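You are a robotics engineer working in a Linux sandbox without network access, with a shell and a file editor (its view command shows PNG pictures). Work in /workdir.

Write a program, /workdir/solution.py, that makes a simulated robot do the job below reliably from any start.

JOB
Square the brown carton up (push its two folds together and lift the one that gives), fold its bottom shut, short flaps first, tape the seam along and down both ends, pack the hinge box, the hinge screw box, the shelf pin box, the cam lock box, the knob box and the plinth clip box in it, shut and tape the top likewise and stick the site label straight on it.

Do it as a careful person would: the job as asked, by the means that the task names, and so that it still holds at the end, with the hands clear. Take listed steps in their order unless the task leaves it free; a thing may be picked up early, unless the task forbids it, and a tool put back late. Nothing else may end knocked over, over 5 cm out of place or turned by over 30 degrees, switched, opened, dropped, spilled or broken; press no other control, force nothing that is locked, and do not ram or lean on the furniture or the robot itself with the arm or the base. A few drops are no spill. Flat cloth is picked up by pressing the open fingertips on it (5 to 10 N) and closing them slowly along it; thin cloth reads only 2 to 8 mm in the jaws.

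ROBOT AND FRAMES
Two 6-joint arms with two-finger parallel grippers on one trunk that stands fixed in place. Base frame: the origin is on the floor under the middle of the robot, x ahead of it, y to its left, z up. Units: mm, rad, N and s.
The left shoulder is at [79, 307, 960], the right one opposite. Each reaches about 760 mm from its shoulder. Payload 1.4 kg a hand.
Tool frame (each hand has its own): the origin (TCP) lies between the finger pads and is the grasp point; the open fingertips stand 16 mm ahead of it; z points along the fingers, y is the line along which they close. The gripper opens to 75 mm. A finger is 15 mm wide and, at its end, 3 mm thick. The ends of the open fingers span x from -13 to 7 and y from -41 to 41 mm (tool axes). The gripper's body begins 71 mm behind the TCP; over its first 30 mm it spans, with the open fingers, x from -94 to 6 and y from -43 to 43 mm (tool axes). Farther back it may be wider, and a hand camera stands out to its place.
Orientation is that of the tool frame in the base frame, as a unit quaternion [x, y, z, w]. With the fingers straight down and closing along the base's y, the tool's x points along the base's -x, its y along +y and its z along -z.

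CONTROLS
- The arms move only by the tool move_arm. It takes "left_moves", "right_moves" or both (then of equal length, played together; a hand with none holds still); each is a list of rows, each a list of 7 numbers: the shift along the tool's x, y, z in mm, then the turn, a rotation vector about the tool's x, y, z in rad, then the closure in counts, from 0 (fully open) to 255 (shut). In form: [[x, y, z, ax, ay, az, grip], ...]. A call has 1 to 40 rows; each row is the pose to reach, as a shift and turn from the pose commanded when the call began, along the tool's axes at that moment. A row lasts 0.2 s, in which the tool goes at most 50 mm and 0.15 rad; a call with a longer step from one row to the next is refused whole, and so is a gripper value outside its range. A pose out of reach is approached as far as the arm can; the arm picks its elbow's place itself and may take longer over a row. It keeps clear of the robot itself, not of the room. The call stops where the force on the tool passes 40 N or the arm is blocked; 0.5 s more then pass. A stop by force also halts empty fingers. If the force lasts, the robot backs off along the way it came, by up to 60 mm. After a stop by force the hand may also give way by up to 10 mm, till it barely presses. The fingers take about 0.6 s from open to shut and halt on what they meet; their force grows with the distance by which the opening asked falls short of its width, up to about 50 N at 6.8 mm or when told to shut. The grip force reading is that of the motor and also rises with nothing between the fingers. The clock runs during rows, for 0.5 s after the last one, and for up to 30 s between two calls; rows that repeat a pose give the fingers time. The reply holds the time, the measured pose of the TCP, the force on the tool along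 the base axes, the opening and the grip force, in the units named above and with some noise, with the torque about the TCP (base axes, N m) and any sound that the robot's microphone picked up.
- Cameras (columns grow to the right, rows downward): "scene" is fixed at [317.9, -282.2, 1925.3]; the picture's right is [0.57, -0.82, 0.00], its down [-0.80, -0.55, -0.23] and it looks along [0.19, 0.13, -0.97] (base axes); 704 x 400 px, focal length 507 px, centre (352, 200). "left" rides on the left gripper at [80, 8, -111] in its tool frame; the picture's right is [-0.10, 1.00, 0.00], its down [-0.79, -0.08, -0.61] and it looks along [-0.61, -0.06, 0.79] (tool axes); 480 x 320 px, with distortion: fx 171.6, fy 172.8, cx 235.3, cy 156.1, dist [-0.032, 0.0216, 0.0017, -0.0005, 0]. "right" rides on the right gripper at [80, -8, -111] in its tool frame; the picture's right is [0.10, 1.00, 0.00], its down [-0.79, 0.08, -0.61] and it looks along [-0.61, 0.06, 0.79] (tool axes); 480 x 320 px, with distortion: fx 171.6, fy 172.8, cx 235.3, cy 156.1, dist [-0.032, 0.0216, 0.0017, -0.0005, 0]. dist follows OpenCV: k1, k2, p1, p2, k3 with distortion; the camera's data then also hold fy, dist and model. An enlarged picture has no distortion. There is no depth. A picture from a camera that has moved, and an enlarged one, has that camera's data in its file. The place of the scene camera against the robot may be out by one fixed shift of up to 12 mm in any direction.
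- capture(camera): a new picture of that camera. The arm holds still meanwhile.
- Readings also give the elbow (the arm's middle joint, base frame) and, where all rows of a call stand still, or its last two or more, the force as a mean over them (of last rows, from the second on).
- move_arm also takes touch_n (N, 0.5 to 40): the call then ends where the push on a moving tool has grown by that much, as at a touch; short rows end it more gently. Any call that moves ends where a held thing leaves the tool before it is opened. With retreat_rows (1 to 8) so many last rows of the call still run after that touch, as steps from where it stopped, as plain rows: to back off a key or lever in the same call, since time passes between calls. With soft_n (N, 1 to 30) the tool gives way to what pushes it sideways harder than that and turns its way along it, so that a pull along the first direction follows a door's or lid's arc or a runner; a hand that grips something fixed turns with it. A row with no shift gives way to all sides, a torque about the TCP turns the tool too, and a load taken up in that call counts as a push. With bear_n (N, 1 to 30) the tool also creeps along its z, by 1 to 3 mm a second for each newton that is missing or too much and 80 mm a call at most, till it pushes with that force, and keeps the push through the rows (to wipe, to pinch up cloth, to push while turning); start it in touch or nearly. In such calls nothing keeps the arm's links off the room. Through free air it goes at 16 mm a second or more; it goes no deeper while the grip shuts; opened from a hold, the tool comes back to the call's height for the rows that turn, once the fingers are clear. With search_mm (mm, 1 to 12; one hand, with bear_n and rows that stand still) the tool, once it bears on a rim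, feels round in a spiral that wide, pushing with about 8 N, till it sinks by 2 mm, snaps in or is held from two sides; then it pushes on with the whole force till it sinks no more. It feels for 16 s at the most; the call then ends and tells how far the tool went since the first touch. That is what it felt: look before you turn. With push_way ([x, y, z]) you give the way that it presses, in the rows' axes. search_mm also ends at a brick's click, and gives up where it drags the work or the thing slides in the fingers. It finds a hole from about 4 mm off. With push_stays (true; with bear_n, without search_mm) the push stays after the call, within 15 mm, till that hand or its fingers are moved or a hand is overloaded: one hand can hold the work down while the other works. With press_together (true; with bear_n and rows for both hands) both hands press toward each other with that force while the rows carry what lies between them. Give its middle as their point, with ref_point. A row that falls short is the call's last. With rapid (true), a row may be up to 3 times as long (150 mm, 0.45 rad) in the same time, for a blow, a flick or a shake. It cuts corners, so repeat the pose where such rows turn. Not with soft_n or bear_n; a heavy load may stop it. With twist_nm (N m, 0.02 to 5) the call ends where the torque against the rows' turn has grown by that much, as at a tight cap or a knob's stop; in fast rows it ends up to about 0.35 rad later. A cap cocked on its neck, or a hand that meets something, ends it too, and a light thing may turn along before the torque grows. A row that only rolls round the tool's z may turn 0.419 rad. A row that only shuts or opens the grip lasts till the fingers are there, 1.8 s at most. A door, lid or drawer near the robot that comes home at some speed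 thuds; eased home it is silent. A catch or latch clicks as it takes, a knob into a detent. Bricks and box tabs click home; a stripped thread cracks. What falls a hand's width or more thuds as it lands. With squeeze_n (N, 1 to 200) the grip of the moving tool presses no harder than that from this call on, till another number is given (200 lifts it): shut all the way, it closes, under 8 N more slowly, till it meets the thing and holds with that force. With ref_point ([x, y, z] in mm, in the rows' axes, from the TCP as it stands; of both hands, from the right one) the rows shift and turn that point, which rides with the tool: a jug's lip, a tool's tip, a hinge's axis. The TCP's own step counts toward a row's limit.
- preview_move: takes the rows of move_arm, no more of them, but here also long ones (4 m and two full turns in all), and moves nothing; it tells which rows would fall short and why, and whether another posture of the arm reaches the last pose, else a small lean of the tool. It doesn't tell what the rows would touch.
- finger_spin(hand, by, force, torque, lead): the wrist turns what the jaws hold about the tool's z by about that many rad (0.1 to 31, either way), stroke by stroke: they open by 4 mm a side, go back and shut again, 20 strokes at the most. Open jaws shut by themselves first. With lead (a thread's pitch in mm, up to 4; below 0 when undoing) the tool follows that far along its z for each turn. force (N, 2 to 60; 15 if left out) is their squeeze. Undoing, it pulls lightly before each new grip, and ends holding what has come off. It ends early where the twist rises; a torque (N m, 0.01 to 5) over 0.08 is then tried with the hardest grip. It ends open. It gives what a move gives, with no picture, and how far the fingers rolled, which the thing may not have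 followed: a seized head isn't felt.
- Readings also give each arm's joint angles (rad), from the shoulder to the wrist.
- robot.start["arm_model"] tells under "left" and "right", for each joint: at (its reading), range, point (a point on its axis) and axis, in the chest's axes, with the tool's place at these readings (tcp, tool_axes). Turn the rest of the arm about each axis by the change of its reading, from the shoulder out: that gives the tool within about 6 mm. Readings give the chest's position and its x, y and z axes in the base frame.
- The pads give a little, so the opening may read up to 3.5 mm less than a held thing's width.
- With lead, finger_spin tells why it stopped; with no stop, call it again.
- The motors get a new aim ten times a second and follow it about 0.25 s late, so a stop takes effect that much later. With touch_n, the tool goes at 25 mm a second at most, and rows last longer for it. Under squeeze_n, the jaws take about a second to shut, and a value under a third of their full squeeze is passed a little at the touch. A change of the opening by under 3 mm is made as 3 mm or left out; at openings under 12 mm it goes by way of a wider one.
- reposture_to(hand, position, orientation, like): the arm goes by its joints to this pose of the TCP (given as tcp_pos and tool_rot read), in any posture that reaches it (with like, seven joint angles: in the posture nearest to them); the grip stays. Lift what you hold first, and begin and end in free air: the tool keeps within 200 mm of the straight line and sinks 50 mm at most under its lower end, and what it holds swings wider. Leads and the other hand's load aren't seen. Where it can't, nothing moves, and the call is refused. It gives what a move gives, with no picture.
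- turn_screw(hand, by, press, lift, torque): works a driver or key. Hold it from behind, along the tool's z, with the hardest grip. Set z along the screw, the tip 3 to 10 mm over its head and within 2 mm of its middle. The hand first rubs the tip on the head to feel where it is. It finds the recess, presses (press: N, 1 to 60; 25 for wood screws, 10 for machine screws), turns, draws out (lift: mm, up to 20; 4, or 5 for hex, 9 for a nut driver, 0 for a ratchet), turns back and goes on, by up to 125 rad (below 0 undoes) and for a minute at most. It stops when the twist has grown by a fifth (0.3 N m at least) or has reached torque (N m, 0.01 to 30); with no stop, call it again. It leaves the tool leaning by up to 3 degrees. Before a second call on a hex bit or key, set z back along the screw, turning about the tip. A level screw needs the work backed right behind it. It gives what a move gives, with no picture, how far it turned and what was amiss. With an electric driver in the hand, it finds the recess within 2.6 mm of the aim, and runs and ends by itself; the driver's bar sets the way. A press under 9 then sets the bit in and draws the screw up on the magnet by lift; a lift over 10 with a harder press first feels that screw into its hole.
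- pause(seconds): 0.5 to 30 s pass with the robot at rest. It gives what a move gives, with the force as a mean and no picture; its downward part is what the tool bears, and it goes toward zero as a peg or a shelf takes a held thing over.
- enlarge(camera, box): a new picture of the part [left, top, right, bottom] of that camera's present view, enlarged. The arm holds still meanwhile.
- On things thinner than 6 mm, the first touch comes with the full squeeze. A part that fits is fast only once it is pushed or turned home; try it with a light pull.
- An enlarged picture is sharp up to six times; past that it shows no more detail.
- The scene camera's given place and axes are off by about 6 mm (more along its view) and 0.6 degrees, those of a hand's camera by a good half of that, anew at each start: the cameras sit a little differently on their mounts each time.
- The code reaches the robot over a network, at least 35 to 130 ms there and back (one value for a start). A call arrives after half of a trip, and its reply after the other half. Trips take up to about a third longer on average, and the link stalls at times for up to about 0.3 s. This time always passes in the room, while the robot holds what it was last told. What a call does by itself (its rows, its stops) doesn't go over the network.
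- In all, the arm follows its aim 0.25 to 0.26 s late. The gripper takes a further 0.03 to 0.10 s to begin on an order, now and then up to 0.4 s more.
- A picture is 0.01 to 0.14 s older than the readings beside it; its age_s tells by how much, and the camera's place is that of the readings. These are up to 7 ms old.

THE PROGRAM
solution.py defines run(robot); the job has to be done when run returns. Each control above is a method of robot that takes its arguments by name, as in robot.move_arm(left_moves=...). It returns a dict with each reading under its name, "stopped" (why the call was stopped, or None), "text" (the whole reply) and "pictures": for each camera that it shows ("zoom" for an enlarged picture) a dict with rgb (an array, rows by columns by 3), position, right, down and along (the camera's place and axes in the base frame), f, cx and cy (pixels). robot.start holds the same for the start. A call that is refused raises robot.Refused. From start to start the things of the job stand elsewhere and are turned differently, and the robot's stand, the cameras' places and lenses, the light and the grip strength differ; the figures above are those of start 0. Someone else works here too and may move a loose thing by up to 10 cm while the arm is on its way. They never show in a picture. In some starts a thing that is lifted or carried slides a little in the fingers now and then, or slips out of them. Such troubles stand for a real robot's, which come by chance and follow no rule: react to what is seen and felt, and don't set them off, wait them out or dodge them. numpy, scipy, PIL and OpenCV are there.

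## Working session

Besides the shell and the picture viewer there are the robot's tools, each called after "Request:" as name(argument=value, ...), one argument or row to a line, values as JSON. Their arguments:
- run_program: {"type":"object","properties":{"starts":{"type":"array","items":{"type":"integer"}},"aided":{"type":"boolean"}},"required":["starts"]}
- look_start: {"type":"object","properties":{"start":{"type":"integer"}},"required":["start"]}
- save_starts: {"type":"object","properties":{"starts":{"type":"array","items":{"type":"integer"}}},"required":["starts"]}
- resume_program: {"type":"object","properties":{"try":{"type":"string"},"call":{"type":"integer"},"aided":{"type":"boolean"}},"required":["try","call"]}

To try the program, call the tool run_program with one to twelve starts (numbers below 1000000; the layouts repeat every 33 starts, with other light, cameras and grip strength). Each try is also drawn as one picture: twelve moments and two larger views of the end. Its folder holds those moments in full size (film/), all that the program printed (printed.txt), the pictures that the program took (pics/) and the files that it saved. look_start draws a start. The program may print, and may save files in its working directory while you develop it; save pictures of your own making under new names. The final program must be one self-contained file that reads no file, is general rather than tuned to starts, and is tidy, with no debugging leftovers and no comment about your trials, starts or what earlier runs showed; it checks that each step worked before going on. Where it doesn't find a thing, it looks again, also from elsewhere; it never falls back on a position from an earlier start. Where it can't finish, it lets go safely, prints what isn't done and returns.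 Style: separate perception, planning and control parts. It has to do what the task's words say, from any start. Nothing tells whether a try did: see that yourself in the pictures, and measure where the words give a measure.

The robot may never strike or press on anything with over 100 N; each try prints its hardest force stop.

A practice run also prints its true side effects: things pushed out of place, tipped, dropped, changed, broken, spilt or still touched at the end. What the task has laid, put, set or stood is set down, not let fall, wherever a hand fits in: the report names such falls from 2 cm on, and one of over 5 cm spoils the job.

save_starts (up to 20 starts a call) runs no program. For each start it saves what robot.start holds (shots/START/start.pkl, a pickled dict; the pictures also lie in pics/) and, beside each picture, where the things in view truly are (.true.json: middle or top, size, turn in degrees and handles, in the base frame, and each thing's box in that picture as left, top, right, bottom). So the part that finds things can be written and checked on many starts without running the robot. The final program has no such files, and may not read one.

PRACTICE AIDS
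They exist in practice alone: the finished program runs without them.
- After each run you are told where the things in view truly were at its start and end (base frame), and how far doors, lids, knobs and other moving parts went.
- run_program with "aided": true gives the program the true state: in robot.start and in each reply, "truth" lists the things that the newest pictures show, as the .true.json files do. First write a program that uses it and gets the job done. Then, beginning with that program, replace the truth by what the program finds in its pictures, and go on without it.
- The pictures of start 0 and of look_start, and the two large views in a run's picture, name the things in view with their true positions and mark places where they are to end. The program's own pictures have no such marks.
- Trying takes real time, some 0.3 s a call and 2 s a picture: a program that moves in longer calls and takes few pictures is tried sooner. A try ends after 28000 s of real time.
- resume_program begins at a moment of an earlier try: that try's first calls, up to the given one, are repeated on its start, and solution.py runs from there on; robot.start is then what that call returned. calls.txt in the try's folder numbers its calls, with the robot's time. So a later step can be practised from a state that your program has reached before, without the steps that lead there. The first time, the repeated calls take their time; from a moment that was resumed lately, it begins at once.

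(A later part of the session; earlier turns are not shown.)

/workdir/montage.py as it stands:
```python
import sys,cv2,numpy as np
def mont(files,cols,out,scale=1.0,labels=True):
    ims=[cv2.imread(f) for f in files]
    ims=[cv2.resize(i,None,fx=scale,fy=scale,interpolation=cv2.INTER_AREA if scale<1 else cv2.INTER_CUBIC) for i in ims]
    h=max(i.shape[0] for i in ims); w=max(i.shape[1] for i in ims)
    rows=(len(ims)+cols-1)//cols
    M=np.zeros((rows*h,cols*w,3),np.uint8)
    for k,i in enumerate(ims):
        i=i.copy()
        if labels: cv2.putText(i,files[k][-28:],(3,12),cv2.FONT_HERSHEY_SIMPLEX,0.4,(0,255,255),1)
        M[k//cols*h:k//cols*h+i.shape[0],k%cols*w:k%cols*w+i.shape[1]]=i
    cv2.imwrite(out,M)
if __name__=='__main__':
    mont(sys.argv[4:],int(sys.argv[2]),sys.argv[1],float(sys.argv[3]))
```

```bash
cd /workdir && wc -l dev/*.py solution.py && cat dev/exp/a.py && cat dev/l.sh dev/m.sh
```

```text
   129 dev/a_geometry.py
   138 dev/b_arm.py
    10 dev/build.py
   157 dev/c_space.py
   218 dev/d_vision.py
   114 dev/devtools.py
    36 dev/dry.py
   326 dev/e_things.py
     9 dev/ed.py
    94 dev/f_calibration.py
   417 dev/g_moves.py
   164 dev/h_planner.py
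   160 dev/m_rig.py
    29 dev/mklay.py
   159 dev/n_lookout.py
    41 dev/off.py
    13 dev/p1.py
    19 dev/p2.py
    10 dev/p3.py
   314 dev/p_skills.py
    37 dev/s1.py
    18 dev/t.py
    20 dev/t2.py
    31 dev/t3.py
    18 dev/t4.py
    14 dev/t5.py
    29 dev/z_job.py
  2422 solution.py
  5146 total
def run(robot): stages(robot,'eyes.survey()','square()','turner.stand_up()','taper.park_gun()','folder.fold()','taper.tape()','turner.lay_down()','turner.stand_up( )')
#!/bin/bash
cd /workdir; N=$(ls -d runs/* | tail -1 | cut -d_ -f1); for R in ${N}_*; do echo "## $R"; grep -v "${1:-^$}" $R/log.txt | tail -${2:-200} | cut -c1-210; tail -4 $R/printed.txt; done
#!/bin/bash
# m.sh start pattern [cols] [scale] [run]
cd /workdir; R=$(ls -d runs/${5:-*}_start$1 | tail -1); python3 montage.py /tmp/m.png ${3:-4} ${4:-0.5} $(eval ls $R/$2)
```

Request:
run_program(
  starts=[7,3,0],
  aided=true,
)

```text
start 7: the program ran to its end; ended at 255 s after 145 calls; force stops 0; side effects: none; picture: runs/060_start7/film.png
truly, at the start (base frame, mm): brown carton middle [411.0, -120.0, 742.0], turned -90.0 degrees; hinge box middle [405.0, 319.0, 758.0], turned -64.0 degrees; brown carton inside top [366.0, -120.0, 828.0], turned -90.0 degrees; hinge screw box middle [342.0, 158.0, 756.0], turned 165.0 degrees; shelf pin box middle [289.0, 64.0, 754.0], turned 177.0 degrees; cam lock box middle [524.0, 317.0, 757.0], turned -144.0 degrees; knob box middle [295.0, 280.0, 759.0], turned 122.0 degrees; plinth clip box middle [437.0, 108.0, 757.0], turned -72.0 degrees; site label middle [580.0, 127.0, 815.0], turned -111.0 degrees; brown carton left bottom flap middle [321.0, -84.0, 749.0], turned to 0.0 degrees (shut 90.0, open 0.0); brown carton front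 bottom flap middle [317.0, -119.0, 742.0], turned to 0.0 degrees (shut 90.0, open 0.0); brown carton left wall middle [411.0, -85.0, 749.0], turned to 2.0 degrees (shut 90.0, open 0.0); brown carton back bottom flap middle [316.0, -289.0, 752.0], turned to 0.0 degrees (shut 90.0, open 0.0); brown carton left top flap middle [501.0, -86.0, 749.0], turned to 0.0 degrees (shut 90.0, open 0.0); brown carton front top flap middle [505.0, -121.0, 742.0], turned to 0.0 degrees (shut 90.0, open 0.0); brown carton back wall middle [410.0, -290.0, 752.0], turned to 178.0 degrees (shut 90.0, open 0.0)
truly, at the end (base frame, mm): brown carton middle [417.0, -327.0, 863.0], turned -14.0 degrees; hinge box middle [405.0, 319.0, 758.0], turned -64.0 degrees; brown carton inside top [491.0, -391.0, 867.0], turned -14.0 degrees; hinge screw box middle [342.0, 158.0, 756.0], turned 165.0 degrees; shelf pin box middle [289.0, 64.0, 754.0], turned 177.0 degrees; cam lock box middle [524.0, 317.0, 757.0], turned -144.0 degrees; knob box middle [295.0, 280.0, 759.0], turned 122.0 degrees; plinth clip box middle [437.0, 108.0, 757.0], turned -72.0 degrees; site label middle [580.0, 127.0, 815.0], turned -111.0 degrees; brown carton front bottom flap middle [394.0, -418.0, 863.0], turned to -1.1 degrees (shut 90.0, open 0.0); brown carton left bottom flap middle [474.0, -434.0, 986.0], turned to -0.6 degrees (shut 90.0, open 0.0); brown carton left wall middle [496.0, -347.0, 985.0], turned to 87.2 degrees (shut 90.0, open 0.0); brown carton front top flap middle [440.0, -236.0, 863.0], turned to -0.2 degrees (shut 90.0, open 0.0); brown carton left top flap middle [517.0, -263.0, 968.0], turned to 23.7 degrees (shut 90.0, open 0.0); brown carton right bottom flap middle [490.0, -419.0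, 777.0], turned to 55.2 degrees (shut 90.0, open 0.0); red tape gun middle [402.0, -560.0, 769.0], turned 34.0 degrees
truly, parts that move: brown carton left bottom flap turns from 90 (shut) to 0 (open) degrees: 0 at the start, -2.8 to 0 on the way, -0.6 at the end; brown carton front bottom flap turns from 90 (shut) to 0 (open) degrees: 0 at the start, -1.3 to 1.5 on the way, -1.1 at the end; brown carton left wall turns from 90 (shut) to 0 (open) degrees: 2 at the start, 2 to 135 on the way, 87.2 at the end; brown carton back bottom flap turns from 90 (shut) to 0 (open) degrees: 0 at the start, -5.7 to 0.7 on the way, -0.1 at the end; brown carton left top flap turns from 90 (shut) to 0 (open) degrees: 0 at the start, 0 to 57.7 on the way, 23.7 at the end; brown carton front top flap turns from 90 (shut) to 0 (open) degrees: 0 at the start, -1 to 1.9 on the way, -0.2 at the end; brown carton back wall turns from 90 (shut) to 0 (open) degrees: 178 at the start, 45 to 178 on the way, 92.8 at the end; brown carton back top flap turns from 90 (shut) to 0 (open) degrees: 0 at the start, 0 to 0.6 on the way, 0.6 at the end

start 3: the program ran to its end; ended at 176 s after 95 calls; force stops 0; side effects: none; picture: runs/060_start3/film.png
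truly, at the start (base frame, mm): brown carton middle [518.0, -265.0, 742.0], turned -86.0 degrees; hinge box middle [443.0, 200.0, 758.0], turned -129.0 degrees; brown carton inside top [473.0, -268.0, 828.0], turned -86.0 degrees; hinge screw box middle [398.0, 26.0, 756.0], turned -151.0 degrees; shelf pin box middle [428.0, -93.0, 754.0], turned -96.0 degrees; cam lock box middle [556.0, 168.0, 757.0], turned -64.0 degrees; knob box middle [546.0, 57.0, 759.0], turned -117.0 degrees; plinth clip box middle [525.0, -75.0, 757.0], turned -117.0 degrees; site label middle [726.0, -72.0, 815.0], turned -62.0 degrees; brown carton left bottom flap middle [426.0, -236.0, 749.0], turned to 0.0 degrees (shut 90.0, open 0.0); brown carton front bottom flap middle [424.0, -271.0, 742.0], turned to 0.0 degrees (shut 90.0, open 0.0); brown carton left wall middle [516.0, -230.0, 749.0], turned to 2.0 degrees (shut 90.0, open 0.0); brown carton back bottom flap middle [436.0, -441.0, 752.0], turned to 0.0 degrees (shut 90.0, open 0.0); brown carton back wall middle [529.0, -434.0, 752.0], turned to 178.0 degrees (shut 90.0, open 0.0); brown carton left top flap middle [605.0, -224.0, 749.0], turned to 0.0 degrees (shut 90.0, open 0.0); brown carton front top flap middle [611.0, -259.0, 742.0], turned to 0.0 degrees (shut 90.0, open 0.0)
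truly, at the end (base frame, mm): brown carton middle [528.0, -306.0, 742.0], turned -88.0 degrees; hinge box middle [443.0, 200.0, 758.0], turned -129.0 degrees; brown carton inside top [484.0, -308.0, 828.0], turned -88.0 degrees; hinge screw box middle [398.0, 26.0, 756.0], turned -151.0 degrees; shelf pin box middle [428.0, -93.0, 754.0], turned -96.0 degrees; cam lock box middle [556.0, 168.0, 757.0], turned -64.0 degrees; knob box middle [546.0, 57.0, 759.0], turned -117.0 degrees; plinth clip box middle [608.0, -60.0, 757.0], turned -116.0 degrees; site label middle [726.0, -72.0, 815.0], turned -62.0 degrees; brown carton back bottom flap middle [434.0, -308.0, 915.0], turned to 0.0 degrees (shut 90.0, open 0.0); brown carton back wall middle [528.0, -305.0, 915.0], turned to 89.5 degrees (shut 90.0, open 0.0); brown carton left bottom flap middle [434.0, -187.0, 829.0], turned to 0.0 degrees (shut 90.0, open 0.0); brown carton right bottom flap middle [442.0, -430.0, 829.0], turned to -0.0 degrees (shut 90.0, open 0.0); brown carton left wall middle [524.0, -184.0, 829.0], turned to 90.5 degrees (shut 90.0, open 0.0); brown carton front bottom flap middle [435.0, -309.0, 742.0], turned to 0.0 degrees (shut 90.0, open 0.0); brown carton left top flap middle [614.0, -181.0, 829.0], turned to 0.0 degrees (shut 90.0, open 0.0)
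truly, parts that move: brown carton left bottom flap turns from 90 (shut) to 0 (open) degrees: 0 at the start, 0 to 0 on the way, 0 at the end; brown carton front bottom flap turns from 90 (shut) to 0 (open) degrees: 0 at the start, 0 to 0 on the way, 0 at the end; brown carton left wall turns from 90 (shut) to 0 (open) degrees: 2 at the start, 2 to 135 on the way, 90.5 at the end; brown carton back bottom flap turns from 90 (shut) to 0 (open) degrees: 0 at the start, 0 to 0 on the way, 0 at the end; brown carton back wall turns from 90 (shut) to 0 (open) degrees: 178 at the start, 45 to 178 on the way, 89.5 at the end; brown carton left top flap turns from 90 (shut) to 0 (open) degrees: 0 at the start, 0 to 0 on the way, 0 at the end; brown carton front top flap turns from 90 (shut) to 0 (open) degrees: 0 at the start, 0 to 0 on the way, 0 at the end; brown carton back top flap turns from 90 (shut) to 0 (open) degrees: 0 at the start, 0 to 0 on the way, 0 at the end

start 0: the program ran to its end; ended at 248 s after 143 calls; force stops 0; side effects: none; picture: runs/060_start0/film.png
truly, at the start (base frame, mm): hinge box middle [407.0, 112.0, 758.0], turned -112.0 degrees; brown carton inside top [500.0, -270.0, 828.0], turned -90.0 degrees; hinge screw box middle [386.0, -28.0, 756.0], turned 164.0 degrees; shelf pin box middle [461.0, -96.0, 754.0], turned -159.0 degrees; cam lock box middle [628.0, 78.0, 757.0], turned -86.0 degrees; knob box middle [531.0, 67.0, 759.0], turned -2.0 degrees; plinth clip box middle [542.0, -88.0, 757.0], turned -89.0 degrees; site label middle [665.0, -25.0, 815.0], turned -90.0 degrees; brown carton left bottom flap middle [455.0, -235.0, 749.0], turned to 0.0 degrees (shut 90.0, open 0.0); brown carton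 front bottom flap middle [451.0, -270.0, 742.0], turned to 0.0 degrees (shut 90.0, open 0.0); brown carton left wall middle [545.0, -235.0, 749.0], turned to 2.0 degrees (shut 90.0, open 0.0); brown carton back bottom flap middle [451.0, -440.0, 752.0], turned to 0.0 degrees (shut 90.0, open 0.0); brown carton back wall middle [545.0, -440.0, 752.0], turned to 178.0 degrees (shut 90.0, open 0.0); brown carton left top flap middle [635.0, -235.0, 749.0], turned to 0.0 degrees (shut 90.0, open 0.0); brown carton front top flap middle [639.0, -270.0, 742.0], turned to 0.0 degrees (shut 90.0, open 0.0)
truly, at the end (base frame, mm): brown carton middle [458.0, -360.0, 905.0], turned 171.0 degrees; hinge box middle [407.0, 112.0, 758.0], turned -112.0 degrees; hinge screw box middle [386.0, -28.0, 756.0], turned 164.0 degrees; shelf pin box middle [460.0, -93.0, 754.0], turned -158.0 degrees; cam lock box middle [628.0, 78.0, 757.0], turned -86.0 degrees; knob box middle [531.0, 67.0, 759.0], turned -2.0 degrees; plinth clip box middle [542.0, -88.0, 757.0], turned -89.0 degrees; site label middle [665.0, -25.0, 815.0], turned -90.0 degrees; brown carton front bottom flap middle [429.0, -450.0, 908.0], turned to -0.1 degrees (shut 90.0, open 0.0); brown carton left bottom flap middle [536.0, -476.0, 1006.0], turned to -1.0 degrees (shut 90.0, open 0.0); brown carton front top flap middle [485.0, -271.0, 902.0], turned to -1.3 degrees (shut 90.0, open 0.0); brown carton left wall middle [562.0, -390.0, 1003.0], turned to 87.2 degrees (shut 90.0, open 0.0); brown carton right bottom flap middle [501.0, -450.0, 802.0], turned to 58.6 degrees (shut 90.0, open 0.0); red tape gun middle [409.0, -557.0, 769.0], turned 54.0 degrees; brown carton right wall middle [513.0, -382.0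, 764.0], turned to 87.2 degrees (shut 90.0, open 0.0); brown carton left top flap middle [587.0, -305.0, 991.0], turned to 12.8 degrees (shut 90.0, open 0.0)
truly, parts that move: brown carton left bottom flap turns from 90 (shut) to 0 (open) degrees: 0 at the start, -2.6 to 0 on the way, -1 at the end; brown carton front bottom flap turns from 90 (shut) to 0 (open) degrees: 0 at the start, -0.1 to 1.6 on the way, -0.1 at the end; brown carton left wall turns from 90 (shut) to 0 (open) degrees: 2 at the start, 2 to 135 on the way, 87.2 at the end; brown carton back bottom flap turns from 90 (shut) to 0 (open) degrees: 0 at the start, -1.6 to 0.5 on the way, -1.3 at the end; brown carton back wall turns from 90 (shut) to 0 (open) degrees: 178 at the start, 45 to 178 on the way, 92.7 at the end; brown carton left top flap turns from 90 (shut) to 0 (open) degrees: 0 at the start, -0.3 to 34.6 on the way, 12.8 at the end; brown carton front top flap turns from 90 (shut) to 0 (open) degrees: 0 at the start, -3 to 2.1 on the way, -1.3 at the end; brown carton back top flap turns from 90 (shut) to 0 (open) degrees: 0 at the start, 0 to 0.4 on the way, 0.4 at the end
```

```bash
cd /workdir && dev/l.sh '^plan.* \(1.00\|0.[89]\)' 70
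```

```text
## runs/060_start0
== checkpoint survey call 63 t108
[68]  saw carton by srl [0.7, 0.81, 0.81, 0.81] at 545,-352/-0 moved -1,0/0.1 spread 3 flaps 0,0,0,0
   flat 397.49 [ -42.8 -273.7    9.8] [-36.8 123.6  -1.9]
   span 12.73
[85]  saw carton by srl [0.44, 0.97, 0.97, 0.97] at 559,-335/2 moved 14,11/1.8 spread 91 flaps 0,1,0,-1
    truth: carton 558,-338,742 yaw -88.0 tilt 0, bw 90, lw 90
== checkpoint square call 86 t163
[90]  saw carton by srl [0.43, 0.82, 0.82, 0.82] at 559,-335/2 moved 0,0/-0.1 spread 91 flaps 0,0,-3,0
[98]  saw carton by sr [0.3, 0.74, 0.74, 0.74] at 479,-286/21 moved 4,-1/-0.6 spread 89 flaps -1,0,-1,1
    truth: carton 396,-318,876 yaw -68.0 tilt 90, bw 92, lw 88
== checkpoint stand_up call 99 t185
plan GunCarry(55) 0.20
[102]  saw tape gun by sr [0.46, 0.82, 0.81, 0.81] at 570,-659/3 moved 0,0/1.3
[108]  saw tape gun by sr [0.55, 0.73, 0.73, 0.73] at 410,-549/56 moved 0,1/0.5
== checkpoint park_gun call 109 t200
[114]  saw carton by srl [0.37, 0.84, 0.84, 0.85] at 480,-286/22 moved 1,-1/0.5 spread 87 flaps -2,3,1,1
[118] right flap | l tip 441,-175,898 lag -1,6,-4 push 1,-2,-1 g0.0 | r tip 489,-336,908 lag 21,-4,24 push 0,1,-7 g49.6
    truth: carton 392,-321,876 yaw -69.0 tilt 90, bw 92, lw 88, rbf 114, rw 88
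[120] braced | l tip 443,-177,901 lag 1,4,-1 push 1,-2,-1 g0.0 | r tip 518,-410,888 lag 15,-14,22 push 0,3,-7 g52.6
    truth: carton 422,-351,918 yaw -78.0 tilt 89, bw 92, fbf 2, ltf 12, rbf 85, rw 88
   !! 123 the right wrist leant on something, up to 11 N
[123] left flap | l tip 476,-202,903 lag 32,6,77 push 5,-11,-14 g0.0 | r tip 510,-416,869 lag 5,-15,3 push 0,2,-1 g52.5
    truth: carton 426,-333,884 yaw -95.0 tilt 91, bw 88, ftf -3, ltf 35, rbf 59, rw 92
   !! 125 the right wrist leant on something, up to 8 N
[126] squeezed | r tip 507,-399,874 lag -2,1,-1 push 0,0,0 g17.4
    truth: carton 414,-307,869 yaw -41.0 tilt 87, ltf 13, lw 87, rbf 59
[131]  saw carton by srl [0.17, 0.09, 0.08, 0.08] FAILED
[134]  saw carton by srl [0.27, 0.23, 0.16, 0.11] FAILED
[138]  saw carton by srl [0.33, 0.13, 0.16, 0.17] FAILED
[143]  saw carton by srl [0.32, 0.23, 0.24, 0.25] FAILED
TROUBLE the carton is not to be seen
## runs/060_start3
== checkpoint survey call 63 t112
[68]  saw carton by srl [0.69, 0.74, 0.74, 0.74] at 518,-357/3 moved 0,0/0.2 spread 3 flaps 0,0,0,0
   flat 399.38 [ -10.  -271.3    7.3] [ -5.6 128.   -1.5]
   span 14.78
[85]  saw carton by srl [0.41, 0.81, 0.82, 0.81] at 523,-312/1 moved 7,13/-2.2 spread 91 flaps 0,0,-3,-1
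    truth: carton 528,-306,742 yaw -88.0 tilt 0, bw 90, lw 90, rw 90
== checkpoint square call 86 t170
[90]  saw carton by srl [0.38, 0.7, 0.7, 0.7] at 524,-312/1 moved 0,0/0.2 spread 91 flaps 0,1,-4,-1
[93]  saw plinth clip box by sl [-0.09] FAILED
[95]  saw plinth clip box by sl [0.51, 0.74, 0.76, 0.73] at 606,-68/153 moved 84,13/1.4
TROUBLE a box is not where it was
## runs/060_start7
== checkpoint survey call 63 t110
[68]  saw carton by srl [0.71, 0.89, 0.9, 0.89] at 411,-201/0 moved 0,0/0.0 spread 2 flaps 0,0,0,0
   flat 404.60 [  -8.9 -276.6    9.1] [ -2.  127.8   0.9]
   span 15.90
[85]  saw carton by srl [0.41, 0.85, 0.85, 0.85] at 415,-159/-1 moved 4,10/-0.6 spread 90 flaps 0,0,0,-2
    truth: carton 414,-162,742 yaw -91.0 tilt 0, bw 90, lw 90, rw 90
== checkpoint square call 86 t163
[90]  saw carton by srl [0.42, 0.8, 0.8, 0.81] at 415,-159/-0 moved 0,0/0.1 spread 90 flaps 0,0,0,-2
[99]  saw carton by srl [0.3, 0.75, 0.72, 0.77] at 462,-256/22 moved 2,-1/0.2 spread 85 flaps 0,-1,-3,1
    truth: carton 376,-285,876 yaw -69.0 tilt 90, bw 95, lw 85
== checkpoint stand_up call 100 t187
[104]  saw tape gun by srl [0.54, 0.88, 0.88, 0.88] at 463,-506/2 moved -1,0/0.6
[110]  saw tape gun by rl [0.41, 0.82, 0.83, 0.82] at 410,-549/35 moved 0,1/0.2
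== checkpoint park_gun call 111 t202
[116]  saw carton by srl [0.36, 0.84, 0.83, 0.83] at 464,-256/22 moved 2,0/-0.1 spread 84 flaps 0,-1,-2,3
[120] right flap | l tip 421,-147,893 lag 0,6,-8 push 0,-1,0 g0.0 | r tip 475,-305,907 lag 20,-4,23 push 0,1,-7 g50.3
    truth: carton 377,-295,876 yaw -71.0 tilt 90, bw 92, lw 88, rbf 111, rw 88
[122] braced | l tip 422,-148,896 lag 1,5,-6 push 0,-1,0 g0.0 | r tip 525,-402,916 lag 32,-36,48 push 0,6,-15 g61.2
    truth: carton 407,-337,920 yaw -75.0 tilt 89, bw 92, ltf 3, lw 88, rbf 79, rw 88
   !! 125 the right wrist leant on something, up to 6 N
[125] left flap | l tip 430,-189,855 lag 9,-8,27 push 0,-1,-5 g0.0 | r tip 496,-380,869 lag 3,-10,2 push 0,1,-1 g51.9
    truth: carton 396,-311,882 yaw -63.0 tilt 87, ltf 58, rbf 55, rtf 4
   !! 127 the right wrist leant on something, up to 4 N
[128] squeezed | r tip 494,-371,875 lag -1,-1,-2 push 0,0,1 g16.8
    truth: carton 392,-272,868 yaw -31.0 tilt 87, lbf -2, ltf 23, lw 87, rbf 55
[133]  saw carton by srl [0.15, 0.11, 0.07, 0.11] FAILED
[136]  saw carton by srl [0.29, 0.12, 0.19, 0.14] FAILED
[140]  saw carton by srl [0.3, 0.22, 0.26, 0.2] FAILED
[145]  saw carton by srl [0.29, 0.23, 0.24, 0.29] FAILED
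TROUBLE the carton is not to be seen
```

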